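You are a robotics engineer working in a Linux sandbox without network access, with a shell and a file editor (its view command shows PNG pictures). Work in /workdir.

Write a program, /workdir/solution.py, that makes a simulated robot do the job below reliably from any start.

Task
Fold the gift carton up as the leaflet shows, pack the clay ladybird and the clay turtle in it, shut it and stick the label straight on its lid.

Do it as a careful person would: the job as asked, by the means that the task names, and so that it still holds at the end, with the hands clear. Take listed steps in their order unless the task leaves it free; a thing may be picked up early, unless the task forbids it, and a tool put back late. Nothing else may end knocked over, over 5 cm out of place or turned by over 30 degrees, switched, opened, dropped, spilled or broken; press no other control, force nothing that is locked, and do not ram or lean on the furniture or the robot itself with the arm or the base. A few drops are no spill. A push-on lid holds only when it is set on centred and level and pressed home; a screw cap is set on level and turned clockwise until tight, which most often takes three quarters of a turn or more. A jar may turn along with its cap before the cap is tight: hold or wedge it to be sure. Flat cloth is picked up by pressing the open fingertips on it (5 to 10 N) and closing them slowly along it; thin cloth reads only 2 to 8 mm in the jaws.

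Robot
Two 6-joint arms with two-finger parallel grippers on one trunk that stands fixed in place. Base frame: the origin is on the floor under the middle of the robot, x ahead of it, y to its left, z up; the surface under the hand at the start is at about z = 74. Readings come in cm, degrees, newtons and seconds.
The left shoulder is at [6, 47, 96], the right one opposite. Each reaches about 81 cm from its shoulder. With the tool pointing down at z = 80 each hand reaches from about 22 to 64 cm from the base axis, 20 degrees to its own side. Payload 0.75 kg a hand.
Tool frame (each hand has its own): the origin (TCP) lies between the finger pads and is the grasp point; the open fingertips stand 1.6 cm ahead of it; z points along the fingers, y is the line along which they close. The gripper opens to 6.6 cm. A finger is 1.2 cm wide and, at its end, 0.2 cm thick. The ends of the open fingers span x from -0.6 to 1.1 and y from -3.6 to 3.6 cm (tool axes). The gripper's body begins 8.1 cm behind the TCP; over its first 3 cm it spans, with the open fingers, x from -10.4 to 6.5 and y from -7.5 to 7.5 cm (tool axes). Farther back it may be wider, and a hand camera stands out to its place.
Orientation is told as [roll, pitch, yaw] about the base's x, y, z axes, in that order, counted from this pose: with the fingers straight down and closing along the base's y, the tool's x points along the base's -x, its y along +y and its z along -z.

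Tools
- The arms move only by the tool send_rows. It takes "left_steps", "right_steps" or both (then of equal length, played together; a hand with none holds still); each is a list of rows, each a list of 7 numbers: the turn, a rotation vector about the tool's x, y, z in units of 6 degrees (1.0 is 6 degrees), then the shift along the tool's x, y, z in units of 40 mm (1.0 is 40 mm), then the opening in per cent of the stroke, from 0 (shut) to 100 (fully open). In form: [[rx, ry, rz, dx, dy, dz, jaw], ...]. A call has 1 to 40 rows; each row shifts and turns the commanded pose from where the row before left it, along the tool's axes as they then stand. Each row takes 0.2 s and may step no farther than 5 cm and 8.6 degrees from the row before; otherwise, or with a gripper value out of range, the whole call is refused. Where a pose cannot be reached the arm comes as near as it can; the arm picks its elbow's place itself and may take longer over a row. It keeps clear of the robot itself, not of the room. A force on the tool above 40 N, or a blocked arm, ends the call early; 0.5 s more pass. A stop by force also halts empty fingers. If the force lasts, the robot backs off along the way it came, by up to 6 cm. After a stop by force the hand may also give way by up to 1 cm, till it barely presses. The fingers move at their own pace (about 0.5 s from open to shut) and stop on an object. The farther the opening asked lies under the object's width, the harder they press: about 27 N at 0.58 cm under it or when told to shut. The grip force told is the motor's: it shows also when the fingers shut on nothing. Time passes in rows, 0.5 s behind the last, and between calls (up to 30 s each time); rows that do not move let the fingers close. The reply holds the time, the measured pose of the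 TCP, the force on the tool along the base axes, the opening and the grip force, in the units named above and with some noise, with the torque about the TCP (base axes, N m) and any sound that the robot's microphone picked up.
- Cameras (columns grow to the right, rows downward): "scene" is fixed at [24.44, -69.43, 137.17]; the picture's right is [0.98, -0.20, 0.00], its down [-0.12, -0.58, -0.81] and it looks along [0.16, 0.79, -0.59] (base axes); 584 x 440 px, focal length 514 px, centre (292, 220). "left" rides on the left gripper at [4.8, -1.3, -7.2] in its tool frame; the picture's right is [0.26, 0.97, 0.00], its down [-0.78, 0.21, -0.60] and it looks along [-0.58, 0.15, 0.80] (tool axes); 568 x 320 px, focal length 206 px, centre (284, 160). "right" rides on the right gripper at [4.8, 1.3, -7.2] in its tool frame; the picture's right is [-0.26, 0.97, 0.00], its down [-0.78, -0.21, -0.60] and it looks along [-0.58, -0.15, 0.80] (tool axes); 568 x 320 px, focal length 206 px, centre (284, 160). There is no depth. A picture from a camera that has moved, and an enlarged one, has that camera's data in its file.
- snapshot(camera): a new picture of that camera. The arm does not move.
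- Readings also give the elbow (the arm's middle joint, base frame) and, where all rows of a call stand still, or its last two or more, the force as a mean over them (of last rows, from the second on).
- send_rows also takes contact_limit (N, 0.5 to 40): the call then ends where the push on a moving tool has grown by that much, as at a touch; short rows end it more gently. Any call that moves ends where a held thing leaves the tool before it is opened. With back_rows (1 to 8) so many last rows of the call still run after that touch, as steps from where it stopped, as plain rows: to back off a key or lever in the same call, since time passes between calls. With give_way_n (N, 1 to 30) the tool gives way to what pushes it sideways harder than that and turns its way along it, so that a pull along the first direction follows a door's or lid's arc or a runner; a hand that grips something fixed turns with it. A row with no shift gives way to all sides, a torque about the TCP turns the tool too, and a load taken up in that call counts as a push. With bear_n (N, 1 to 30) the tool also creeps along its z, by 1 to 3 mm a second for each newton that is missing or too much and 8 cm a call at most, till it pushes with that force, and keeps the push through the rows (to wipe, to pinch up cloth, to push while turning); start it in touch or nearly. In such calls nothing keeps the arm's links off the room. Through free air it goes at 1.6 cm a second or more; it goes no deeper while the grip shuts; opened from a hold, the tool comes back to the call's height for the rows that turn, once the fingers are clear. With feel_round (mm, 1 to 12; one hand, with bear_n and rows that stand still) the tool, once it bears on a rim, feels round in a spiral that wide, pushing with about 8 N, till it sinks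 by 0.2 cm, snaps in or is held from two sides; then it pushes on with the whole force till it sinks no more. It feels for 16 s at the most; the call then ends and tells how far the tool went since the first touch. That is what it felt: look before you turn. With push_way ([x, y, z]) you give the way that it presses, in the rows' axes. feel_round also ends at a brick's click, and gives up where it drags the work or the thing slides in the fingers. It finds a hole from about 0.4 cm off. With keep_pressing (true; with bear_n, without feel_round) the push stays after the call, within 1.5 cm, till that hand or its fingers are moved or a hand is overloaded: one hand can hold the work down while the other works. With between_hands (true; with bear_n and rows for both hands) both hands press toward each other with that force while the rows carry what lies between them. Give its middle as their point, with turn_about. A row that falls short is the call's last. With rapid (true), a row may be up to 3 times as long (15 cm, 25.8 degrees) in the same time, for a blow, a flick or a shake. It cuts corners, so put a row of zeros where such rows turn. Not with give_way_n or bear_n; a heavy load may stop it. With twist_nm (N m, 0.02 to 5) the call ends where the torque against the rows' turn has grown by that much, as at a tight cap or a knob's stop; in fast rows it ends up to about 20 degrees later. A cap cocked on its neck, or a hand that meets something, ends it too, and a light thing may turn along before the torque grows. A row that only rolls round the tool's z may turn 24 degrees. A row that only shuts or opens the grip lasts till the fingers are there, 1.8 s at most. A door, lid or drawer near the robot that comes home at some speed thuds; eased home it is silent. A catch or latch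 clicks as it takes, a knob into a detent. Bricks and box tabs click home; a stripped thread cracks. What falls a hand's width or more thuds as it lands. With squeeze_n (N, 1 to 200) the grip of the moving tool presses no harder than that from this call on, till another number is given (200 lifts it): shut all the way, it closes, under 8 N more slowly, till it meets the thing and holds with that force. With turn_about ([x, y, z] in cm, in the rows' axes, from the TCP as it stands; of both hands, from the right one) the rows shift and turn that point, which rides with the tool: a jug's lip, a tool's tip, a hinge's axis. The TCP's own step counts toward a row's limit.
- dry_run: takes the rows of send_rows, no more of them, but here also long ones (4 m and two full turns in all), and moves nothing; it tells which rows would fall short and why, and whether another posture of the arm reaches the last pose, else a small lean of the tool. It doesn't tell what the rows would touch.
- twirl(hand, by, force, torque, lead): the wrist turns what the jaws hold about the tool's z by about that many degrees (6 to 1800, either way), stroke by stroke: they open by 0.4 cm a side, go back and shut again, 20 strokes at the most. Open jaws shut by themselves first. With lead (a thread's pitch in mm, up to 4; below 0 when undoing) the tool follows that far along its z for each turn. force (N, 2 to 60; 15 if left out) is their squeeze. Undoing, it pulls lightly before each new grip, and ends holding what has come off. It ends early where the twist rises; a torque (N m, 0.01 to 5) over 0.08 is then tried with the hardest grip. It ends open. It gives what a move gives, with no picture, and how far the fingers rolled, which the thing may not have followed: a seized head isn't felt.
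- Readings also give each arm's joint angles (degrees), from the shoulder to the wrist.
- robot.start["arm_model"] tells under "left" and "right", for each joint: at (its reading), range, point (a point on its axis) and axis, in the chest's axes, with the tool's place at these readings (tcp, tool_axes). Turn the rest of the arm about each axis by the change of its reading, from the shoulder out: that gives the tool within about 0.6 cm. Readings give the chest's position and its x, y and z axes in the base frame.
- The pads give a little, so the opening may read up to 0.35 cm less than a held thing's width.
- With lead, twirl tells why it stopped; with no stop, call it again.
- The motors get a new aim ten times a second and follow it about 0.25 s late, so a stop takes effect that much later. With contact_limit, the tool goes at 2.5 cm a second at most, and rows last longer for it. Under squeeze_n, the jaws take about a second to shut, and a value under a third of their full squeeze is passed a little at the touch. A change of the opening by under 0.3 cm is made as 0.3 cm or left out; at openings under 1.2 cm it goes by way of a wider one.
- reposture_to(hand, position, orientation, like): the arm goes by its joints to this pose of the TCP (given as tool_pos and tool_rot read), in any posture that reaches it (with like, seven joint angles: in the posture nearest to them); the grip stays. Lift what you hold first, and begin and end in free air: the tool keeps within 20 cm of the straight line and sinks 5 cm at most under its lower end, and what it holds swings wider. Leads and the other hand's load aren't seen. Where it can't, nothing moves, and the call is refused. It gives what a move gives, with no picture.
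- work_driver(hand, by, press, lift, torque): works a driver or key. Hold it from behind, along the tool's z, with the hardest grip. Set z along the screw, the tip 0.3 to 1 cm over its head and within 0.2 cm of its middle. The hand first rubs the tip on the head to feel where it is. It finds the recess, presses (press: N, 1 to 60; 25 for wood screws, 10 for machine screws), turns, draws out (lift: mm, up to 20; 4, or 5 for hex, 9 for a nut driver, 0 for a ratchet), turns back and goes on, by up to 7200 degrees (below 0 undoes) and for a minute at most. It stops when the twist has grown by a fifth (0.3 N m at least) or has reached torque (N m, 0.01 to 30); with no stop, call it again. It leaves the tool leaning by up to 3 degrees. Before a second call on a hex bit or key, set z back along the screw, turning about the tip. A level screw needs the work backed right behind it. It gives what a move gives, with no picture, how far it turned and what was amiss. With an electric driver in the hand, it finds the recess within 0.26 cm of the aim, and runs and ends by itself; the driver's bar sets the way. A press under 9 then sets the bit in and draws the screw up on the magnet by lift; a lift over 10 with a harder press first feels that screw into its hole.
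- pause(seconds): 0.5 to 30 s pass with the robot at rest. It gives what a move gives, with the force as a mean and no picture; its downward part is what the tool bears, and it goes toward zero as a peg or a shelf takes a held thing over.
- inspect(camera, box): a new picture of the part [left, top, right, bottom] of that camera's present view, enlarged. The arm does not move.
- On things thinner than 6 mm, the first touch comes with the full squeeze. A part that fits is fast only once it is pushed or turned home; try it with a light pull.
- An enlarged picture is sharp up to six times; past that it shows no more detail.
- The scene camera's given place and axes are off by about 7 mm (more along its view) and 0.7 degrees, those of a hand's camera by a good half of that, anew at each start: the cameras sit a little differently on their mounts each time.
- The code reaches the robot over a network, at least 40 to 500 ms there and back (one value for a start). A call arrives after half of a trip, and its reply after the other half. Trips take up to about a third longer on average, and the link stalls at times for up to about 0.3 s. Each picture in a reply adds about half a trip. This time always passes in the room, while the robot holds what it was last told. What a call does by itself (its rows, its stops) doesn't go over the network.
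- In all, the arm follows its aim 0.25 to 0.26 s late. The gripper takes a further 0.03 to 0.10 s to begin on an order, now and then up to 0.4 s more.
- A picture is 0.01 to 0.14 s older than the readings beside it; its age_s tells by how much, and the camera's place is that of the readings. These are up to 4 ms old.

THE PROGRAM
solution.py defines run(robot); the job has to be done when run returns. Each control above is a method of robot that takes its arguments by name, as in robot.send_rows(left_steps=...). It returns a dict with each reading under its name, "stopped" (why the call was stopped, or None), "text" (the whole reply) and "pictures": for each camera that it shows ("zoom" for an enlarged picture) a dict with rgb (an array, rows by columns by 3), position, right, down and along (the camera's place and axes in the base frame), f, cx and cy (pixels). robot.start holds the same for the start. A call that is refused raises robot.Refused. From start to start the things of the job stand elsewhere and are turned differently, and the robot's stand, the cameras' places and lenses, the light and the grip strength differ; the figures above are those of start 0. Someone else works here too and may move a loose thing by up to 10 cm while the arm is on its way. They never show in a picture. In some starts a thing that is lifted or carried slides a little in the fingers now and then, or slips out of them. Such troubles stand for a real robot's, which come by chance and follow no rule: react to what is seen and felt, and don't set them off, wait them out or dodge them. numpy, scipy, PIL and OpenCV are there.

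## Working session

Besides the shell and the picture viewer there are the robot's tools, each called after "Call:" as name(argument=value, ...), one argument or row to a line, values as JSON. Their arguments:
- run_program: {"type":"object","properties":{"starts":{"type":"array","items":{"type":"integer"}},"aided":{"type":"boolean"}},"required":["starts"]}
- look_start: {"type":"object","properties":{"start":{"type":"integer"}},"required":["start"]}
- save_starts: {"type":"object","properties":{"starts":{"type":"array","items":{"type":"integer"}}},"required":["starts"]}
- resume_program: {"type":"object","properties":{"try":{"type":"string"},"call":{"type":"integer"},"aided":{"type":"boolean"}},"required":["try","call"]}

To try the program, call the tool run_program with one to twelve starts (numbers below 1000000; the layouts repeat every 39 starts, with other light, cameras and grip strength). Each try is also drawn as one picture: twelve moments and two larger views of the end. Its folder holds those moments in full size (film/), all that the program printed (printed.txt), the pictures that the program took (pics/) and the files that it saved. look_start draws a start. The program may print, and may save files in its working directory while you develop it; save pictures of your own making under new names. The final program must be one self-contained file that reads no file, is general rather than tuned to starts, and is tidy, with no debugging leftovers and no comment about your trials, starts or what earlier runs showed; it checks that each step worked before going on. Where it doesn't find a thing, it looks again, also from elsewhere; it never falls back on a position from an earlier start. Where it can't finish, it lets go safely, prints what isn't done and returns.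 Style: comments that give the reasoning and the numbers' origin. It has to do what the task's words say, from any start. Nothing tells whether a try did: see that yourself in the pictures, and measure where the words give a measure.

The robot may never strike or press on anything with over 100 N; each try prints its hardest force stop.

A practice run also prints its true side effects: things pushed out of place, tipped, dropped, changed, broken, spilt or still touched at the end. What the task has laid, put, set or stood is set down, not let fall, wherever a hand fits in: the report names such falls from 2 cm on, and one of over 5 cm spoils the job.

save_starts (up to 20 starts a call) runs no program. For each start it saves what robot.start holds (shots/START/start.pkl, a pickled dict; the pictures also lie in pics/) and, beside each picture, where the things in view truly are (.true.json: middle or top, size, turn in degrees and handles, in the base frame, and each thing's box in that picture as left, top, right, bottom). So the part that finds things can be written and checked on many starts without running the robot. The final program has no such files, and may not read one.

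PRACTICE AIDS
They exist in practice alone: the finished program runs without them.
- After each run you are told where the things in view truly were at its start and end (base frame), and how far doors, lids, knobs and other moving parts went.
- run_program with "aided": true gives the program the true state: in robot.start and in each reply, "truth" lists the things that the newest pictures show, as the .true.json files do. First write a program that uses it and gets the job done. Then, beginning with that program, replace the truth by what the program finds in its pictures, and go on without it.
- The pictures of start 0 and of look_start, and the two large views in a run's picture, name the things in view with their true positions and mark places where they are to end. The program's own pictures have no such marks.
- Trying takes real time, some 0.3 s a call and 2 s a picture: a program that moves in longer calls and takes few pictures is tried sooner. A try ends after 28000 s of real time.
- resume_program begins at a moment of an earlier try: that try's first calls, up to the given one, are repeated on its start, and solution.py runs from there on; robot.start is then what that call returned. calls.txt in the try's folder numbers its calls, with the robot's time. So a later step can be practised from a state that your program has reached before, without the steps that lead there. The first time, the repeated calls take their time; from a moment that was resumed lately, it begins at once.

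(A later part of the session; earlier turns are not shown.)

```bash
cd /workdir/src; cat fold.py
```

```text
# ---------------------------------------------------------------------------------------------
# Leaflet, step 2: front and back wall
#
# A crease springs back by about 22 degrees and a good quarter of the fold. So each is folded far
# past the angle at which it is to stand.
# ---------------------------------------------------------------------------------------------

WALLS = ["front", "back"]


def wall_grip(carton, wall, gap=0.0, out=0.0):
    """The right hand takes the back wall and the left the front wall, from the side and clear of the flaps."""
    s, slant, high, wide, camera = (-1, 35, 4.9, 6.4, 1) if wall == "back" else (1, 34, 4.6, 6.3, -1)
    flat = PANELS[wall].out
    up = carton.place(wall)[0] @ flat
    back = cos(slant) * vec(0, s, 0) + sin(slant) * up
    return carton.frame.pose(carton.spot(wall, flat[0] * (4.9 + high), s * wide) + out * back, tool(back, camera * up), gap)


def floor_holder(bench, z=0.4, push=(0, 0, 0)):
    """The left hand's shut fingertips on the floor, turned to keep its body off the stand and the rising lid."""
    frame, arm = bench.carton.frame, bench.hands.arms["left"]
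    middle = frame.point((1.5, 1, 0))
    lean = np.interp(np.linalg.norm((middle - arm.shoulder)[:2]), (40, 62), (8, 28))
    return frame.pose((1.5, 1, z), aim(arm.heading_to(middle), lean, 35), 0, push)


def at_ear_edge(carton, angle, push=0.0, out=0.0, lift=0.0, x=7.8):
    """The right hand's lower fingertip at the cut edge of the right back ear, pushing along the ear and lifting it."""
    point = carton.folded({"right back ear": angle}).spot("right back ear", x, -12.6 - out, 0.03)
    return finger(carton.frame, point, aim(72, 60, 90), STROKE, -UP, rot_x(-angle) @ vec(0, push, lift))


def get_under_ear(bench):
    """Flat card offers no grip, but a fingertip that pushes on its cut edge with 7 N can lift it by friction.
    Once the ear keeps 5 degrees of that, the next push goes in underneath."""
    hands, edge = bench.hands, partial(at_ear_edge, bench.carton)

    def is_past(goal):
        return (hands.pose("right").p - goal.p) @ bench.carton.frame.R[:, 1] > 1.2

    for _ in range(7):
        hands.move({"right": [edge(0, out=0.6), edge(0, lift=-1), edge(0, 7, lift=-2)],
                    "left": [hands.goal("left")] * 2 + [floor_holder(bench, push=(0, -3, -24))]}, speed=2)
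        if is_past(edge(0)):
            return
        boost = 0.0
        for angle in (14, 28, 42, 44, 44):
            goal = edge(angle, 7, lift=min(angle / 10, 2))
            hands.move({"right": Pose(goal.p + boost * UP, goal.R, goal.gap, goal.push)}, speed=2, hold=1)
            behind = goal.p[2] - hands.pose("right").p[2]
            if is_past(goal) or angle > 40 and behind < 0.2:
                break
            boost += 0.7 * behind
        hands.move({"right": [edge(35, 2), edge(30, out=0.8), edge(10, out=0.8)],
                    "left": floor_holder(bench, push=-24 * UP)}, speed=3)
    raise Upset("the finger did not get under the ear")


def pry_up_back_wall(bench):
    """Under its bent ear the right hand's lower finger wedges the wall up, and rolls into a grip on it."""
    hands, carton = bench.hands, bench.carton.folded({"back": 0})
    frame, edge, holder = carton.frame, partial(at_ear_edge, carton), partial(floor_holder, bench)
    raised = carton.folded({"back": 62, "right back ear": 0})
    flat = aim(72, 62, 90)
    roll = turn_of(flat.T @ frame.R.T @ wall_grip(raised, "back").R)

    def wedge(angle):
        late = np.interp(angle, (20, 62), (0, 1))
        point = carton.folded({"back": angle}).spot("back", 9.8 + 0.2 * late, -7.3 + 0.6 * late, 0.05 - 0.003 * angle)
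        lift, push = 0.2 * min(angle, 20), 8 * max(0, 1 - angle / 20)
        return finger(frame, point, flat @ rot_vec(np.interp(angle, (15, 62), (0, 1)) * roll), STROKE,
                      (sin(angle), 0, -cos(angle)), (-lift * sin(angle), push, lift * cos(angle)))

    hands.swing({"right": edge(0, out=1).shifted(8 * UP), "left": holder(5)}, cocked=["right"])
    bench.glance("right")
    bench.carton = carton
    hands.settle({"right": edge(0, out=1).shifted(1.5 * UP), "left": holder(1.5)}, within=0.15)
    hands.move({"left": [holder(), holder(push=-24 * UP)]}, speed=3)
    get_under_ear(bench)
    hands.move({"right": [wedge(0).shifted(frame.R @ vec(-0.3, -1.6, 0)), wedge(0)],
                "left": [hands.goal("left"), holder(push=(0, -4, -24))]}, speed=3)
    for angles in ((5, 10, 15, 20), (30, 40, 50, 62)):
        hands.move({"right": [wedge(angle) for angle in angles], "left": holder(push=-24 * UP)}, speed=3)
    hands.move({"right": wall_grip(raised, "back")}, speed=2, hold=2)
    require(hands.pose("right").gap > ONE_CARD, "the jaws missed the back wall")
    bench.carton = raised
    hands.move({"left": [holder(), holder(8), holder(10).shifted(vec(-2, 6, 0))]})


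def take_back_wall(bench):
    """A wall that already stands part way is simply taken from the side."""
    hands, grip = bench.hands, partial(wall_grip, bench.carton, "back")
    hands.swing({"right": grip(STROKE, 7).shifted(8 * UP)}, cocked=["right"])
    hands.move({"right": [grip(STROKE, 4).shifted(2 * UP), grip(STROKE)]}, speed=5)
    hands.move({"right": grip()}, speed=2, hold=2)
    require(hands.pose("right").gap > ONE_CARD, "the jaws missed the back wall")


def overfold_walls(bench):
    """In the air, each hand rolls its wall to the crease's stop (135 degrees; the grips give by 15 more)."""
    hands, start, place = bench.hands, bench.carton, bench.place
    front = max(start.angles["front"] - 5, 0)

    def stage(back, front, tilt, lift, yaw, x=39.0, y=place.y):
        """39 cm out, the hands' bodies clear the robot's stand. The lid hangs back a little."""
        return Carton(Frame(x, y, yaw, tilt, lift), {"back": back, "front": front, "lid": -3})

    hands.swing({"left": place.pose((0, 20, 25), aim(-70, 35), STROKE)})
    # First out from under the stand's overhang, then up, and round so that the front wall faces the left hand.
    clear = start.frame.yaw, max(start.frame.x, 33), min(start.frame.y, 15)
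    hands.arms["right"].rest = wall_grip(stage(62, 0, 0, 0.5, *clear), "back")
    now = [34, front, 8, 12, -18, 39, min(place.y, 10.5)]
    stages = stage(start.angles["back"], 0, 0, 1, *clear), stage(46, 0, -15, 5, *clear), stage(34, 0, -6, 11, *clear)
    droop = 1.8 * UP  # of the front wall, while the blank hangs from one crease
    hands.move({"right": [wall_grip(carton, "back") for carton in stages] + [wall_grip(stage(*now), "back").shifted(droop)]},
               speed=4, hold=2)
    require(hands.pose("right").gap > ONE_CARD, "the blank slipped out")
    hands.swing({"left": wall_grip(stage(*now), "front", STROKE, 8)}, cocked=["left"])
    hands.move({"left": wall_grip(stage(*now), "front", STROKE)}, speed=5)
    require(hands.jaws("left", 0) > ONE_CARD, "the jaws missed the front wall")
    hands.arms["left"].rest = wall_grip(stage(0, 70, 0, 0, 0, place.x), "front")

    def both_to(*goals):
        stages = []
        for goal in goals:
            goal = [*goal, *now[len(goal):]]
            stages += [stage(*numbers) for numbers in np.linspace(now, goal, 7)[1:]]
            now[:] = goal
        hands.move({"left": [wall_grip(carton, "front") for carton in stages],
                    "right": [wall_grip(carton, "back") for carton in stages]}, speed=4)
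        require(min(hands.pose(hand).gap for hand in HANDS) > ONE_CARD, "a wall slipped out")

    # The card takes its set over some seconds.
    both_to((34, 80, 0, 12, -13), (34, 150, -4, 12, -5))
    hands.call("pause", seconds=10)
    both_to((34, 75, -4, 12, -5), (90, 72, 15, 9, 0), (150, 68, 55, 7, 0, 39, place.y))
    hands.call("pause", seconds=10)
    both_to((82, 84, 0, 6, 0), (78, 82, 0, 5, 0, place.x, place.y), (78, 82, 0, 0))
    bench.carton = stage(*now)
    for arm in hands.arms.values():
        arm.rest = None
    bench.back_off()


def fold_walls(bench):
    carton = bench.survey(WALLS)
    x, y, yaw = carton.frame.numbers[:3]
    if not (27 < x < 41 and -7 < y < 17 and abs(yaw) < 8):
        drag(bench, 0.4, bench.place)
    if carton.angles["back"] < 25:
        pry_up_back_wall(bench)
    else:
        take_back_wall(bench)
    overfold_walls(bench)
    angles = bench.survey(WALLS).angles
    require(min(angles[wall] for wall in WALLS) > 62, "a wall does not stand")


# ---------------------------------------------------------------------------------------------
# Step 3: the ears
# ---------------------------------------------------------------------------------------------

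def fold_ear(bench, hand, wall):
    """One finger sweeps the ear round; the other comes behind the wall, and they pinch the two nearly flat."""
    hands, carton = bench.hands, bench.carton
    s, d, ear = SIDE[hand], PANELS[wall].out[0], f"{hand} {wall} ear"

    def at(angle, gap=0.0, off=-0.2, out=0.0):
        point = carton.folded({ear: angle}).spot(ear, d * 7.2, s * 11, off) + out * vec(0, 0.55 * s, 0.9)
        # Rolled at first, so that the tip and not the finger's flank meets the leaning ear, and turned off the stand.
        roll, turn = np.interp(angle, (30, 90), (25, 0)), np.interp(angle, (0, 55), (10 * (d < 0), 0))
        return finger(carton.frame, point, aim(-(90 + turn) * s, 55, d * s * roll), gap, (-d, 0, 0))

    def pinch(gap, y, off=-0.15):
        return finger(carton.frame, carton.spot(wall, d * 7.2, s * y, off), aim(-90 * s, 55), gap, (d, 0, 0))

    hands.swing({hand: at(0, off=-2.3, out=5).shifted(3 * UP)}, cocked=[hand])
    hands.settle({hand: at(0, off=-2.3, out=3)})
    hands.move({hand: [at(0, off=-2.3), at(30, off=-0.5), at(55, 0.5, 0), at(75, 3, 0), at(90, 5.5)]}, speed=5)
    hands.move({hand: [at(110, 5.5), at(130, 5), pinch(2.8, 5.8), pinch(0.9, 5.6)]}, speed=3.5)
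    bench.fold({ear: 98 if crease_flat(bench, hand) else 20})
    # The wall is let go after the ear, and slowly: its crease's friction then keeps it 6 degrees more upright.
    hands.move({hand: [pinch(3.1, 5.8, 0), pinch(3.3, 7.3, 0.2)]}, speed=4)
    hands.move({hand: [pinch(4, 7.4, -0.3), pinch(4.9, 7.5, -1.1), at(95, 5, -0.4), at(95, 5, -0.4, 6)]}, speed=5)


def crease_flat(bench, hand):
    """Pinches a fold for some seconds; tells whether the jaws had both of its sides."""
    doubled = bench.hands.jaws(hand, 0, squeeze=15) > 0.42
    bench.hands.call("pause", seconds=3)
    return doubled


def fold_ears(bench, hand):
    def is_in(wall):
        return bench.carton.angles[f"{hand} {wall} ear"] > 90

    bench.survey(WALLS)
    if astray(bench):
        drag(bench, 0.4, bench.place, WALLS)
    bench.press_floor(OTHER[hand], 0, 1.5 * SIDE[hand])
    bench.glance(hand)
    for wall in 2 * WALLS:
        if not is_in(wall):
            fold_ear(bench, hand, wall)
    bench.back_off()
    require(all(map(is_in, WALLS)), "an ear is not in")


# ---------------------------------------------------------------------------------------------
# Steps 4 and 5: the side walls
#
# A side's rim only gets over the ears, and its tab into the slot, while front and back wall stand
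# within 9 degrees of upright. The front wall does by itself; the back wall, with the lid, is held.
# ---------------------------------------------------------------------------------------------

def ear_grip(carton, gap=0.0, out=0.0, push=0.0):
    """The left hand on its back ear: pushing that down sets the wall upright. The lean clears the lid."""
    lean = carton.angles["back"] - 53
    return carton.frame.pose(carton.spot("left back ear", 7.6, 10.9) + out * UP,
                             tool((-sin(lean), 0, cos(lean)), (-1, 0, 0)), gap, -push * UP)


def flap(carton, hand, angle, curl):
    """The side flap raised and curled over; of its two upper creases the rim's gives first."""
    rim = min(max(curl - 10, curl / 2), 82)
    return carton.folded({hand + " outer": angle, hand + " rim": rim, hand + " inner": curl - rim})


def under_flap(carton, hand, angle, curl, lean, r, off):
    s = SIDE[hand]
    return finger(carton.frame, flap(carton, hand, angle, curl).spot(hand + " inner", -2.4, s * r, off),
                  rot_y(angle / 8 - 12) @ aim(-82 * s, lean, 90 * s), 4, (0, s, 0))


def raise_flap(bench, hand):
    """With a finger under it, the flap goes up to 85 degrees; it then stays at about 37."""
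    up = (30, 15, 50, 18.6, -0.3), (60, 15, 48, 18.4, -0.2), (85, 15, 46, 18.4, -0.2)
    away = (60, 0, 45, 18.4, -0.2), (40, 0, 48, 18.8, -0.5), (40, 0, 48, 23, -0.5), (45, 0, 45, 25, 0)
    bench.hands.move({hand: [under_flap(bench.carton, hand, *numbers) for numbers in up]}, speed=5)
    bench.hands.move({hand: [under_flap(bench.carton, hand, *numbers) for numbers in away]})
    bench.fold({hand + " outer": 37})


def steep(hand, lean):
    return rot_y(-13) @ aim(-90 * SIDE[hand], lean, -90 * SIDE[hand])


def side_clamp(carton, hand, gap=0.0, z=1.7, push=0.0, lean=2.0):
    """Low on the double wall: pinched higher up, the tab digs into the floor short of its slot."""
    R = steep(hand, lean)
    return carton.frame.pose(vec(-0.5, 7.97 * SIDE[hand], 1.7) + (1.7 - z) * R[:, 2], R, gap, -push * UP)


def roll_side(bench, hand):
    """One finger pushes the flap up and rolls it over the ears, the other backs the wall; they end in a pinch."""
    hands, carton, s = bench.hands, bench.carton, SIDE[hand]

    def at(angle, curl, r, gap, lean, off=-0.25):
        return finger(carton.frame, flap(carton, hand, angle, curl).spot(hand + " inner", -0.8, s * r, off),
                      steep(hand, lean), gap, (0, -s, 0))

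    def pinch(gap, z, lean):
        return finger(carton.frame, (-0.5, s * 8.55, z), steep(hand, lean), gap, (0, s, 0))

    hands.swing({hand: at(40, 0, 24, 0, 18, 0)})
    hands.move({hand: [at(35, 0, 22.5, 0, 18, -2), at(37, 0, 20, 0, 18, -2), at(50, 10, 19.3, 0, 18, -1.2),
                       at(70, 14, 19, 0, 18, -0.5), at(92, 20, 19, 0, 18), at(92, 45, 19, 2, 18),
                       at(90, 70, 19, 5, 15), at(90, 90, 19.2, 6.3, 12)]}, speed=5)
    bench.fold({hand + " outer": 50, hand + " rim": 37, hand + " inner": 65})
    hands.move({hand: [pinch(5.2, 4, 10), pinch(4.5, 2.9, 8), pinch(3.5, 1.9, 4)]}, speed=4)
    # The tab has to ride over the floor: jaws that shut on their way up lift it, on their way down they would jam it.
    for _ in range(3):
        hands.move({hand: [pinch(3, 1, 2)] * 3 + [pinch(2.4, 1.1, 2), pinch(1.5, 1.4, 4), pinch(0.9, 1.6, 5)]}, speed=4)
        if hands.jaws(hand, 0) < 1.4:
            break
    require(0.6 < hands.pose(hand).gap < 1.4, f"the {hand} side did not roll over")


def press_rim(bench, hand):
    def on(z, push=0.0):
        s = SIDE[hand]
        return bench.carton.frame.pose((-1.5, 7.8 * s, z), rot_y(-13) @ aim(-90 * s, 4, -65 * s), 0, -push * UP)

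    bench.hands.settle({hand: on(8.5)}, within=0.15)
    bench.hands.move({hand: [on(6.4), on(6.3, 20), on(6.3, 20), on(6.3, 20), on(6.4), on(9)]}, speed=3)


def latch_side(bench, hand):
    """As the jaws ease, the fresh crease's spring sets the tab into its slot; a press on the rim clicks it home."""
    hands, carton = bench.hands, bench.carton
    hands.move({hand: side_clamp(carton, hand, z=1.5)})
    hands.jaws(hand, 0, squeeze=3)
    hands.move({hand: side_clamp(carton, hand, z=0.6)}, speed=2)
    hands.jaws(hand, 2)
    hands.move({hand: [side_clamp(carton, hand, 4, z=4), side_clamp(carton, hand, 4, z=8.6)]})
    press_rim(bench, hand)


def force_side(bench, hand):
    """For a side that has sprung open, and whose creases are slack by now. One hand's jaws straddle the outer wall's
    top, set it upright and bear on the rim; the other hand's fingertips push the inner wall to its slot."""
    hands, carton, s, other = bench.hands, bench.carton, SIDE[hand], OTHER[hand]
    outer = hand + " outer"
    if hand == "left" and carton.frame.y > 6.5:  # reaching so far, the right hand would lie on the finished side
        carton = drag(bench, 0.4, Frame(bench.place.x, 4, 0), [outer, "left inner"])

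    def fork(angle, gap=4.0, r=13.4, off=0.0, push=(0, 0, 0)):
        point = carton.folded({outer: angle}).spot(outer, -1, s * r, -0.25 - off)
        return finger(carton.frame, point, aim(-85 * s, 50, 90 * s), gap, (0, s, 0), push)

    def inside(y, push=0.0):
        point = vec(-1, s * y, 1.5)
        return carton.frame.pose(point, bench.leaning(other, point, 16 if y < 3 else 28), 0, (0, s * push, 0))

    start = min(carton.angles[outer], 80)
    bench.press_floor(other, -1, 1.2 * s)
    hands.swing({hand: fork(start, off=2).shifted(vec(0, 3 * s, 6))})
    hands.settle({hand: fork(start, off=1.5)}, within=0.15)
    hands.move({hand: [fork(start), fork((start + 90) / 2), fork(90), fork(90, 1.8), fork(90, 1, push=-8 * UP)]}, speed=3)
    hands.move({other: [hands.goal(other).opened(0), inside(2), inside(7.4), inside(7.4, 6)],
                hand: [hands.goal(hand)] * 3 + [fork(90, 1, push=(0, -4 * s, -7))]}, speed=3, hold=2)
    hands.move({other: inside(7.4, 4), hand: fork(90, 1, push=(0, -3 * s, -22))}, speed=3, hold=4)
    hands.move({hand: [fork(90, 1, push=-8 * UP), fork(90, 1), fork(90, 3, off=1)], other: [inside(6.5), inside(2)]}, speed=4)


def hold_by_ear(bench):
    """The left hand holds the carton for the right flap. Tipped back, it lets a finger get under the flap."""
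    hands, carton = bench.hands, bench.carton
    hands.swing({"left": ear_grip(carton, STROKE, 7)})
    bench.glance("left")
    bench.take_hold("left", partial(ear_grip, carton))
    tipped = carton.moved(*carton.frame.numbers[:3], 16).folded({"left back ear": 85, "back": 70})
    # The push adds some 3 degrees; past 90, the flap would rub on the lid and fold at the wrong crease.
    carton = bench.fold({"left back ear": 85, "back": 84})
    held, under = [ear_grip(carton), ear_grip(carton, push=9)], partial(under_flap, carton, "right")
    if carton.angles["right outer"] > 25:
        return hands.move({"left": held}, speed=4)
    hands.swing({"right": under(0, 0, 52, 22.5, 6)})
    hands.move({"left": ear_grip(tipped), "right": under(0, 0, 52, 22.5, 0.5)}, speed=4)
    hands.move({"right": under(0, 0, 52, 19, 0.5)}, speed=4)
    hands.move({"left": held, "right": under(10, 10, 52, 18.8, -1)}, speed=4)
    require(hands.pose("left").gap > ONE_CARD, "the carton slipped out")
    raise_flap(bench, "right")


def hold_by_side(bench):
    """The right hand holds the carton for the left flap, and lifts it to let a finger get under that."""
    hands, carton = bench.hands, bench.carton
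    clamp, under = partial(side_clamp, carton, "right"), partial(under_flap, carton, "left")
    hands.swing({"right": clamp(STROKE, 11)})
    bench.glance("left")
    bench.take_hold("right", lambda gap, out: clamp(gap, 1.7 + 1.3 * out), 0.5)
    if carton.angles["left outer"] > 25:
        return hands.move({"right": clamp(push=10)})
    lifted = carton.moved(*carton.frame.numbers[:3], 0, 4.5)
    hands.swing({"left": under(0, 0, 52, 23, 7)})
    hands.move({"right": side_clamp(lifted, "right", lean=4), "left": under(0, 0, 52, 23, 2.2)}, speed=5)
    hands.move({"left": under(0, 0, 52, 19, 2.2)}, speed=4)
    hands.move({"right": [clamp(), clamp(push=10)], "left": under(15, 10, 52, 18.8, -1)}, speed=4)
    require(hands.pose("right").gap > 0.5, "the carton slipped out")
    raise_flap(bench, "left")


def fold_side(bench, hand):
    hands, outer, rim, inner = bench.hands, hand + " outer", hand + " rim", hand + " inner"

    def look():
        loose = WALLS * (hand == "right") + [outer] + [inner] * (bench.carton.angles[rim] > 0)
        bench.survey(loose)
        return (drag(bench, 0.4, bench.place, loose) if astray(bench) else bench.carton).angles

    clicks = hands.clicks
    if look()[inner] < 40:
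        (hold_by_ear if hand == "right" else hold_by_side)(bench)
        roll_side(bench, hand)
        latch_side(bench, hand)
    else:
        force_side(bench, hand)
    if hands.clicks > clicks:
        bench.fold(dict.fromkeys(WALLS + [outer, rim, inner, hand + " front ear", hand + " back ear"], 90))
    bench.back_off()
    # A side that is not latched falls back to 50 degrees.
    require(look()[outer] > 75, f"the {hand} side's tab did not click home")
    bench.fold(dict.fromkeys(WALLS + [outer, rim, inner], 90))
    if hands.clicks == clicks:  # the tab has caught, but is not home yet
        press_rim(bench, hand)
        bench.back_off()
```

```bash
cd /workdir/src; cat lid.py; cat ../dev/sab.py
```

```text
# ---------------------------------------------------------------------------------------------
# Step 6: the lid's tuck flap and wings
# ---------------------------------------------------------------------------------------------

def anchor_grip(carton, hand, gap=0.0, out=0.0, push=0.0):
    """On a double wall, leaning far towards the robot to leave the lid to the other hand."""
    back = vec(-sin(44), 0, cos(44))
    return carton.frame.pose(vec(0.6, 7.97 * SIDE[hand], 4.1) + out * back, tool(back, (-1, 0, 0)), gap, -push * UP)


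def anchor(bench, hand):
    grip = partial(anchor_grip, bench.survey(["lid"]), hand)
    bench.hands.swing({hand: grip(STROKE, 6).shifted(vec(0, 7 * SIDE[hand], 2))})
    bench.glance(hand)
    bench.take_hold(hand, grip, 0.5)
    bench.hands.move({hand: grip(push=12)})


def weigh_anchor(bench, hand):
    grip = partial(anchor_grip, bench.carton, hand)
    bench.hands.move({hand: [grip(), grip(2.5), grip(2.5, 5), grip(2.5, 6).shifted(vec(0, 9 * SIDE[hand], 2))]})


def bend_tuck(bench):
    """Only half way: the flap's spring against the front wall is all that will keep the lid shut."""
    hands, carton = bench.hands, bench.carton

    def held(angle, gap=0.0, out=0.0):
        bent = carton.folded({"tuck": angle})
        up = bent.place("tuck")[0][:, 0]
        back = cos(10) * vec(0, 1, 0) + sin(10) * up
        return carton.frame.pose(bent.spot("tuck", 24.3, 4.8) + out * back, tool(back, up), gap)

    hands.swing({"left": held(0, 6, 9)})
    hands.move({"left": held(0, 6)})
    require(hands.jaws("left", 0) > ONE_CARD, "the jaws missed the tuck flap")
    hands.move({"left": [held(angle) for angle in (20, 40, 60, 80, 95, 106)]}, speed=5)
    hands.move({"left": [held(90), held(70), held(52), held(52, 3), held(52, 3, 10)]}, speed=6)
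    bench.fold({"tuck": 52})


def bend_wing(bench, hand):
    """The lid's hinge is no stiffer than the wing's crease: so first in a grip, then swept and pinched like an ear."""
    hands, carton = bench.hands, bench.carton
    s, wing = SIDE[hand], hand + " wing"

    def held(angle, gap=0.0, out=0.0):
        # Flat while the hand passes the forearm's line, steeper where it comes over the other hand.
        R = aim(-s * (90 - angle), np.interp(angle, (55, 92), (68, 52)))
        return carton.frame.pose(carton.folded({wing: angle}).spot(wing, 16.2, s * 10.4) - out * R[:, 2], R, gap)

    def at(angle, gap=0.0, off=-0.2, out=0.0):
        point = carton.folded({wing: angle}).spot(wing, 15.8, s * 10.5, off) + vec(0, s * out, 0)
        return finger(carton.frame, point, aim(-90 * s, 60), gap, (-1, 0, 0))

    def pinch(gap, y):
        return finger(carton.frame, carton.spot("lid", 15.8, s * y, -0.15), aim(-90 * s, 60), gap, (1, 0, 0))

    hands.swing({hand: held(0, 5, 6)}, cocked=[hand])
    if carton.angles[wing] < 25:
        hands.move({hand: held(0, 5)})
        require(hands.jaws(hand, 0) > ONE_CARD, f"the jaws missed the {wing}")
        hands.move({hand: [held(angle) for angle in (20, 40, 60, 75, 92)]}, speed=5)
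        hands.move({hand: [held(70), held(48), held(48, 2.5), held(48, 2.5, 4.5)]})
        bench.fold({wing: 48})
    hands.move({hand: [at(20, out=4), at(20), at(55, 0.5, 0), at(75, 3), at(90, 5.5), at(110, 5.5), at(130, 5)]}, speed=5)
    hands.move({hand: [pinch(2.8, 4.6), pinch(0.9, 4.2)]}, speed=3)
    if crease_flat(bench, hand):
        bench.fold({wing: 100})
    hands.move({hand: [at(130, 5), at(100, 5.5, -0.4), at(95, 5.5, -0.4, 8)]}, speed=6)


def bend_flaps(bench, hand):
    other, wing = OTHER[hand], hand + " wing"
    anchor(bench, other)
    if hand == "left" and bench.carton.angles["tuck"] < 25:
        bend_tuck(bench)
    for _ in range(2):
        if bench.carton.angles[wing] < 90:
            bend_wing(bench, hand)
    if hand == "right":
        # The last chance to move the box by a wall, to where the lid is shut and the label goes on.
        there = Carton(label_place(bench), bench.carton.angles)
        bench.hands.move({"right": bench.hands.goal("right").shifted(vec(0, -4, 6))})
        bench.hands.move({"left": [anchor_grip(bench.carton, "left"), anchor_grip(there, "left")]}, speed=4)
        bench.carton = there
    weigh_anchor(bench, other)
    angles = bench.survey(["lid", "tuck"]).angles
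    require(angles["tuck"] >= 25 and angles[wing] >= 90, "a flap of the lid is not bent")


# ---------------------------------------------------------------------------------------------
# Step 7: shutting the lid
# ---------------------------------------------------------------------------------------------

def shut_lid(bench):
    """The open jaws straddle the fold between lid and tuck flap and take it down. Its two sides' pushes add up to
    one straight down, so the box needs no holding. From 106 degrees on, the flap gets in behind the front wall."""
    hands, carton = bench.hands, bench.survey(["lid", "tuck"])
    frame = carton.frame

    def on_tuck(lid, tuck, off=0.0, gap=4.0):
        point = carton.folded({"lid": lid, "tuck": tuck}).spot("tuck", 23.5, 0, -0.15 - off)
        return finger(frame, point, rot_y(25) @ aim(-90, 35), gap, (-1, 0, 0))

    def straddle(lid, tuck, down_tuck, down_lid):
        bent = carton.folded({"lid": lid, "tuck": tuck})
        front, rear = bent.spot("tuck", 20.3 + down_tuck, 0, -0.15), bent.spot("lid", 20.3 - down_lid, 0, -0.15)
        span = rear - front
        R = rot_y(-atan2(span[2], span[0])) @ aim(-90, np.interp(lid, (0, 60), (35, 18)))
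        return frame.pose((front + rear) / 2, R, np.linalg.norm(span))

    def on_lid(lid, push=0.0, off=0.0):
        point = carton.folded({"lid": lid, "tuck": 180 - lid}).spot("lid", 15.5, 0, -0.2 - off)
        return finger(frame, point, rot_y(np.interp(lid, (72, 90), (-12, 0))) @ aim(-90, 15), STROKE, (1, 0, 0), -push * UP)

    lid, tuck = carton.angles["lid"], carton.angles["tuck"]
    if lid < 25:
        ready = on_tuck(0, 52, 4)
        way = [on_tuck(0, 52), on_tuck(5, 70), on_tuck(15, 82, gap=5.2), straddle(25, 94, 3.2, 4.8)]
    else:  # it has been down once and has sprung half open
        way = [straddle(lid, tuck, 2.6, 4.2).opened(STROKE), straddle(lid - 10, 90, 3.2, 5)]
        ready = way[0].shifted(6 * UP)
    hands.swing({"left": ready.shifted(vec(0, 12, 0))})
    hands.settle({"left": ready})
    bench.glance("right")
    hands.move({"left": way}, speed=3)
    boost = np.zeros(3)  # what the soft arm gives under the creases' push
    for lid, tuck, *grip in ((34, 97, 3.2, 5.2), (43, 105, 3.2, 5.5), (47, 116, 3.2, 5.7), (51, 120, 3.2, 5.8),
                             (62, 119, 3.1, 5.8), (71, 114, 2.9, 5.5), (77, 106, 2.2, 5.5)):
        boost = np.clip(0.3 * boost - 0.7 * hands.lag("left"), -1, 1)
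        hands.move({"left": straddle(lid, tuck, *grip).shifted(boost)}, speed=3, hold=1)
        if lid < 50:
            frame = Sight([hands.look("right")]).placed(Carton(frame, carton.angles).folded({"lid": lid, "tuck": tuck}), 0.3).frame
    hands.move({"left": on_lid(78, 4)}, speed=4)
    hands.move({"left": [on_lid(90, 4), on_lid(90, 16)]}, speed=3, hold=3)
    hands.move({"left": [on_lid(90), on_lid(90, off=8)]}, speed=4)
    bench.fold({"lid": 91, "tuck": 89})
    require(bench.survey(["lid"]).angles["lid"] > 84, "the lid did not stay shut")
    bench.fold({"lid": 91.5})


# ---------------------------------------------------------------------------------------------
# Step 8: the label
# ---------------------------------------------------------------------------------------------

FEEDER_TOP = 7.5
LID_TOP = 6.0
LABEL_ON_LID = vec(0, -2.0, LID_TOP)  # as the leaflet's view from above has it: upright, 2 cm right of the middle
PINCH_BEHIND = 2.4  # the label is pinched this far behind its middle, where it overhangs the feeder


def label_place(bench):
    """Far enough out, and turned to the right arm, for the hand that brings the label to clear the stand."""
    return Frame(39, np.clip(bench.place.y, 5, 12.5), 10)


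def label_tool(pitch):
    """Jaws above and below a label that slopes down so much; the hand comes from 55 degrees to the right."""
    return rot_y(pitch) @ tool((-cos(55), -sin(55), 0), (-sin(55), cos(55), 0))


def seek_label(bench):
    """The label's place on its feeder, from close above; None if it is not there."""
    top = Frame(42, -25, 0, lift=FEEDER_TOP)

    def found_in(camera):
        found = find_label(camera, top, (22, 32))
        return None if found is None else Frame(*top.point((*found[:2], 0))[:2], found[2], lift=FEEDER_TOP)

    for x, y in ((43, -27), (43, -18), (43, -36), (52, -22), (52, -33), (33, -27), (43, -45)):
        clue = found_in(bench.view_of("right", vec(x, y, BOARD + FEEDER_TOP), 28))
        label = clue and found_in(bench.view_of("right", clue.origin, 19))
        if label:
            return label
    return None


def peel_label(bench, label):
    hands = bench.hands

    def pinch(pitch, x=-PINCH_BEHIND, z=0.0, gap=0.0):
        return label.pose((x, 0, z), label_tool(pitch), gap)

    hands.swing({"right": pinch(30, -6, 6, 3)}, cocked=["right"])
    hands.settle({"right": pinch(24, -5, 0.3, 3)})
    hands.move({"right": [pinch(20, z=0.2, gap=3), pinch(20, gap=1)]}, speed=3)
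    hands.jaws("right", 0)
    # Up in an arc round the far end, which peels the glue instead of shearing it.
    arm = LABEL[0, 0] + PINCH_BEHIND
    hands.move({"right": [pinch(max(angle, 20), LABEL[0, 0] - arm * cos(angle), arm * sin(angle)) for angle in (10, 25, 40)]
                + [pinch(35, -1, 7)]}, speed=2.5)
    bench.done.add("peeled")


def stick_label(bench):
    hands = bench.hands
    frame = bench.survey().frame
    if np.any(abs(frame.numbers - label_place(bench).numbers)[:3] > (2.5, 4, 9)):
        frame = drag(bench, LID_TOP, label_place(bench)).frame

    def view():
        return frame.pose((3, 0, 19), aim(-100, 15), STROKE)

    def dab(x, y=0.0, up=0.0, push=0.0):
        return frame.pose(LABEL_ON_LID + (x, y, up), aim(-100, 30), 0, -push * UP)

    def bring(pitch, x, up, gap=0.0, out=0.0):
        pinched = rot_z(-slip[2]) @ vec(-PINCH_BEHIND - slip[0], -slip[1], 0) + vec(PINCH_BEHIND - out, 0, 0)
        R = rot_y(pitch) @ rot_z(-slip[2]) @ label_tool(0)
        return finger(frame, LABEL_ON_LID + (x, 0, up) + rot_y(pitch) @ pinched, R, gap, -UP)

    slip = np.zeros(3)  # the label's (x, y, yaw) in the jaws, from where it was pinched
    on_feeder = seek_label(bench)
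    if on_feeder:
        peel_label(bench, on_feeder)
    elif "peeled" in bench.done:  # its glue keeps it on the finger, also when the jaws open
        hands.swing({"right": bring(30, -1.7, 9).shifted(vec(0, -20, 0))}, cocked=["right"])
    else:
        raise Failed("the label was not found")
    hands.swing({"left": view()})
    bench.glance("left")
    hands.settle({"right": [bring(30, -1.7, 7).shifted(vec(0, -10, 0)), bring(28, -1.7, 4.3)]})
    # The free label droops by 5 degrees.
    plane = Frame(frame.x, frame.y, frame.yaw, 28 + 5)
    plane.origin = hands.pose("right").p + plane.R @ vec(PINCH_BEHIND, 0, 0)
    seen = find_label(hands.look("left"), plane, (8, 8))
    require(seen is not None or not on_feeder, "the label is not in the jaws")
    if seen is not None:
        slip[:] = np.where(abs(seen) > (0.3, 0.3, 1.5), seen, 0)  # less than that is the picture's error
    # Far end first; the left fingertip holds that while the lower finger slides off the glue.
    hands.move({"right": [bring(28, -1.7, 4.3), bring(26, -1.7, 2.5), bring(26, -2.1, 1.2)]}, speed=2)
    hands.move({"left": [dab(2.7, up=2.5), dab(2.7, up=0.2), dab(2.7, push=5)]}, speed=5)
    hands.move({"right": [bring(26, -2.1, 1.2, 1.2), bring(26, -2.1, 1.2, 1.2, 2.5)]}, speed=2)
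    hands.move({"right": bring(30, -2.1, 4, 3, 3).shifted(vec(0, -5, 0))})
    for x, y in ((2.5, 0), (0, 0), (-2.5, 0), (-2.9, 1.6), (-2.9, -1.6), (0, -1.6), (0, 1.6), (2.9, 1.6), (2.9, -1.6)):
        hands.move({"left": [hands.goal("left").shifted(1.2 * UP), dab(x, y, 1.2), dab(x, y, 0.1), dab(x, y, push=9)]}, speed=4, hold=3)
    hands.move({"left": [hands.goal("left").shifted(2 * UP), view()]}, hold=2)


def check_label(bench):
    bench.back_off()
    carton = bench.survey(["lid"])
    frame = carton.frame
    bench.hands.swing({"left": frame.pose((1, 0, 19), aim(-100, 15), STROKE)})
    lid = Frame(frame.x, frame.y, frame.yaw, -2.5)
    lid.origin = frame.point(LABEL_ON_LID)
    seen = find_label(bench.hands.look("left"), lid, (10, 10))
    if carton.angles["lid"] < 84 or seen is None or np.any(abs(seen) > (1, 2, 5)):
        raise Failed("the label is not straight on a shut lid")


# ---------------------------------------------------------------------------------------------
# The job
# ---------------------------------------------------------------------------------------------

def take_stock(bench):
    frame = calibrate(bench.hands)
    bench.carton = Carton(frame)
    # 35.5 cm out, the hands fit between carton and stand; within these y both arms reach across it.
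    bench.place = Frame(35.5, np.interp(frame.y, (-1.5, 11.5, 15.5), (0, 13, 14.5)), 0)
    bench.survey()
    for name in ANIMALS:
        seek_animal(bench, name)


STEPS = [
    ("find the things", take_stock),
    ("move the ladybird out of the way", clear_the_way, "ladybird"),
    ("move the turtle out of the way", clear_the_way, "turtle"),
    ("fold up the front and back wall", fold_walls),
    ("fold in the left ears", fold_ears, "left"),
    ("fold in the right ears", fold_ears, "right"),
    ("fold the right side wall", fold_side, "right"),
    ("fold the left side wall", fold_side, "left"),
    ("pack the ladybird", pack, "ladybird"),
    ("pack the turtle", pack, "turtle"),
    ("bend the tuck flap and the left wing", bend_flaps, "left"),
    ("bend the right wing", bend_flaps, "right"),
    ("shut the lid", shut_lid),
    ("stick the label on", stick_label),
    ("see that the label is straight", check_label)]


def run(robot):
    bench = Bench(robot)
    for index, (_, step, *arguments) in enumerate(STEPS):
        try:
            bench.attempt(step, *arguments)
        except Failed as failure:
            bench.back_off()
            print(f"Stopped: {failure}. Not done: {', '.join(text for text, *_ in STEPS[index:])}.")
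            return
    print("Done.")
_S=int(re.search(r'start(\d+)',os.getcwd())[1]) if 'start' in os.getcwd() else 0
_once=set()
def _first(k):
    if k in _once: return False
    _once.add(k); DBG.log('## FAULT',k); return True
if _S in (73,74,75,76):
    _sd=set_down
    def set_down(bench,name,pose,width):
        if name==('ladybird' if _S%2 else 'turtle') and bench.carton.angles['back']>25 and _first('drop'):
            F=bench.carton.frame
            _sd(bench,name,F.pose((-1.2,0 if _S%2 else 3.6,.9),upright(25 if _S>74 else -15)),width); raise Upset('slipped')
        _sd(bench,name,pose,width)
    _sl=shut_lid
    def shut_lid(bench):
        o=Carton.folded
        if _first('tuck'):
            def fo(K,a):
                return o(K,{**a,'tuck':min(a['tuck'],90)} if 'tuck' in a and 'lid' in a and sys._getframe(1).f_code.co_name in('straddle','shut_lid') else a)
            Carton.folded=fo
        try: _sl(bench)
        finally: Carton.folded=o
    STEPS[:]=[(s[0],shut_lid) if s[1] is _sl else s for s in STEPS]
else:
    _ls=latch_side
    def latch_side(bench,hand):
        if hand==('left' if _S in(77,42,39) else 'right') and _first('latch'):
            s=SIDE[hand]; c=bench.carton
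            bench.hands.move({hand:[side_clamp(c,hand,1,z=3),side_clamp(c,hand,1,z=4.5),side_clamp(c,hand,5,z=5).shifted(vec(0,3*s,0)),side_clamp(c,hand,6,z=10).shifted(vec(0,3*s,0))]})
        else: _ls(bench,hand)
    _fl=find_label
    def find_label(c,plane,reach):
        return None if reach==(8,8) and _first('label') else _fl(c,plane,reach)
```

```bash
cd /workdir; cat dev/seg.sh; for s in 39 43 77 42; do echo "=== $s"; grep -E '^(==|##|!!)|^[0-9 ]+(==|##|!!)' runs/066_start$s/log.txt | cut -c1-170 | head -50; done
```

```text
#!/bin/bash
# seg.sh run_start from to : log lines between call numbers
awk -v a=$2 -v b=$3 '$1>=a && $1<=b' /workdir/runs/$1/log.txt | sed 's/-0\.0\([] |]\)/0\1/g; s/\([[ |]\)0\.0\([] |]\)/\10\2/g; s/\([[ |-]\)0\.\([0-9]\)/\1.\2/g' | grep -vE "^[0-9]+ survey\+[0-9]+ [^=C]*$" | cut -c1-${W:-200}
=== 39
0 == STEP take_stock t=0 01:14:36
32 == STEP clear_the_way ladybird t=71 01:15:44
32 == STEP clear_the_way turtle t=71 01:15:44
45 == STEP fold_walls t=95 01:16:09
86 == STEP fold_ears left t=230 01:20:13
109 == STEP fold_ears right t=302 01:22:07
139 == STEP fold_side right t=386 01:24:32
180 !! heard: click
181 == STEP fold_side left t=496 01:27:11
202 ## FAULT latch
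208 ## Upset fold_side+19 the left side's tab did not click home
229 ## Upset fold_side+19 the left side's tab did not click home
238 !! stopped in row 16 (right hand): the force on the tool passed its limit at 40 N (the readings are from after the stop); the commanded pose is now the measured one
239 !! stopped (left hand): the held thing left the tool; the commanded pose is now the measured one
240 ## Upset force_side+21 stopped in row 16 (right hand): the force on the tool passed its limit at 40 N (the readings are from after the stop); the commanded pose is no
260 !! stopped in row 11 (left hand): the force on the tool passed its limit at 40 N (the readings are from after the stop); the commanded pose is now the measured one
262 ## Upset drag+10 stopped in row 11 (left hand): the force on the tool passed its limit at 40 N (the readings are from after the stop); the commanded pose is now the m
263 ## Failed attempt+8 stopped in row 11 (left hand): the force on the tool passed its limit at 40 N (the readings are from after the stop); the commanded pose is now th
264 == END t=739 01:32:53
=== 43
0 == STEP take_stock t=0 01:14:57
31 == STEP clear_the_way ladybird t=65 01:16:03
47 == STEP clear_the_way turtle t=92 01:16:28
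47 == STEP fold_walls t=92 01:16:28
92 == STEP fold_ears left t=236 01:20:38
115 == STEP fold_ears right t=309 01:22:34
144 == STEP fold_side right t=392 01:24:53
167 ## FAULT latch
173 ## Upset fold_side+19 the right side's tab did not click home
185 !! stopped in row 5 (right hand): the force on the tool passed its limit at 50 N (the readings are from after the stop); the commanded pose is now the measured one
187 ## Upset force_side+23 stopped in row 5 (right hand): the force on the tool passed its limit at 50 N (the readings are from after the stop); the commanded pose is now
210 ## Upset fold_side+19 the right side's tab did not click home
233 ## Upset fold_side+19 the right side's tab did not click home
233 ## Failed attempt+8 the right side's tab did not click home
233 == END t=650 01:30:43
=== 77
0 == STEP take_stock t=0 01:15:03
34 == STEP clear_the_way ladybird t=67 01:16:10
48 == STEP clear_the_way turtle t=92 01:16:33
48 == STEP fold_walls t=92 01:16:33
91 == STEP fold_ears left t=227 01:20:39
114 == STEP fold_ears right t=296 01:22:41
143 == STEP fold_side right t=376 01:24:54
176 !! heard: click
181 == STEP fold_side left t=467 01:27:27
199 !! stopped in row 3 (left hand): the held thing left the tool; the commanded pose is now the measured one
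200 !! REFUSED reposture_to it found no way there; nothing moved
201 !! REFUSED reposture_to it found no way there; nothing moved
203 ## FAULT latch
213 == STEP pack ladybird t=551 01:29:38
234 == STEP pack turtle t=597 01:30:20
253 == STEP bend_flaps left t=635 01:30:54
285 == STEP bend_flaps right t=731 01:33:57
287 ## Upset glance+5 the carton was moved
293 ## Upset glance+5 the carton was moved
302 ## Upset anchor+4 the jaws missed the card
311 ## Upset anchor+4 the jaws missed the card
312 ## Failed attempt+8 the jaws missed the card
313 == END t=801 01:34:56
=== 42
0 == STEP take_stock t=0 01:15:04
32 == STEP clear_the_way ladybird t=66 01:16:11
32 == STEP clear_the_way turtle t=66 01:16:11
32 == STEP fold_walls t=66 01:16:11
74 == STEP fold_ears left t=196 01:20:03
98 == STEP fold_ears right t=266 01:22:09
126 == STEP fold_side right t=345 01:24:14
157 !! heard: click
162 == STEP fold_side left t=434 01:26:41
179 !! stopped in row 10 (left hand): the held thing left the tool; the commanded pose is now the measured one
183 ## FAULT latch
189 ## Upset fold_side+19 the left side's tab did not click home
201 !! stopped in row 1 (left hand): the held thing left the tool; the commanded pose is now the measured one
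205 !! stopped in row 4 (left hand): the force on the tool passed its limit at 48 N (the readings are from after the stop); the commanded pose is now the measured one
207 ## Upset force_side+23 stopped in row 4 (left hand): the force on the tool passed its limit at 48 N (the readings are from after the stop); the commanded pose is now 
217 !! heard: click
225 == STEP pack ladybird t=597 01:30:43
243 == STEP pack turtle t=640 01:31:24
263 == STEP bend_flaps left t=685 01:32:07
295 == STEP bend_flaps right t=781 01:34:51
321 == STEP shut_lid t=853 01:36:58
330 !! stopped in row 3 (left hand): the held thing left the tool; the commanded pose is now the measured one
335 !! stopped in row 3 (left hand): the held thing left the tool; the commanded pose is now the measured one
347 == STEP stick_label t=889 01:37:56
363 ## FAULT label
363 ## Upset stick_label+32 the label is not in the jaws
406 == STEP check_label t=1020 01:41:03
415 ## Failed check_label+9 the label is not straight on a shut lid
416 == END t=1046 01:41:35
```

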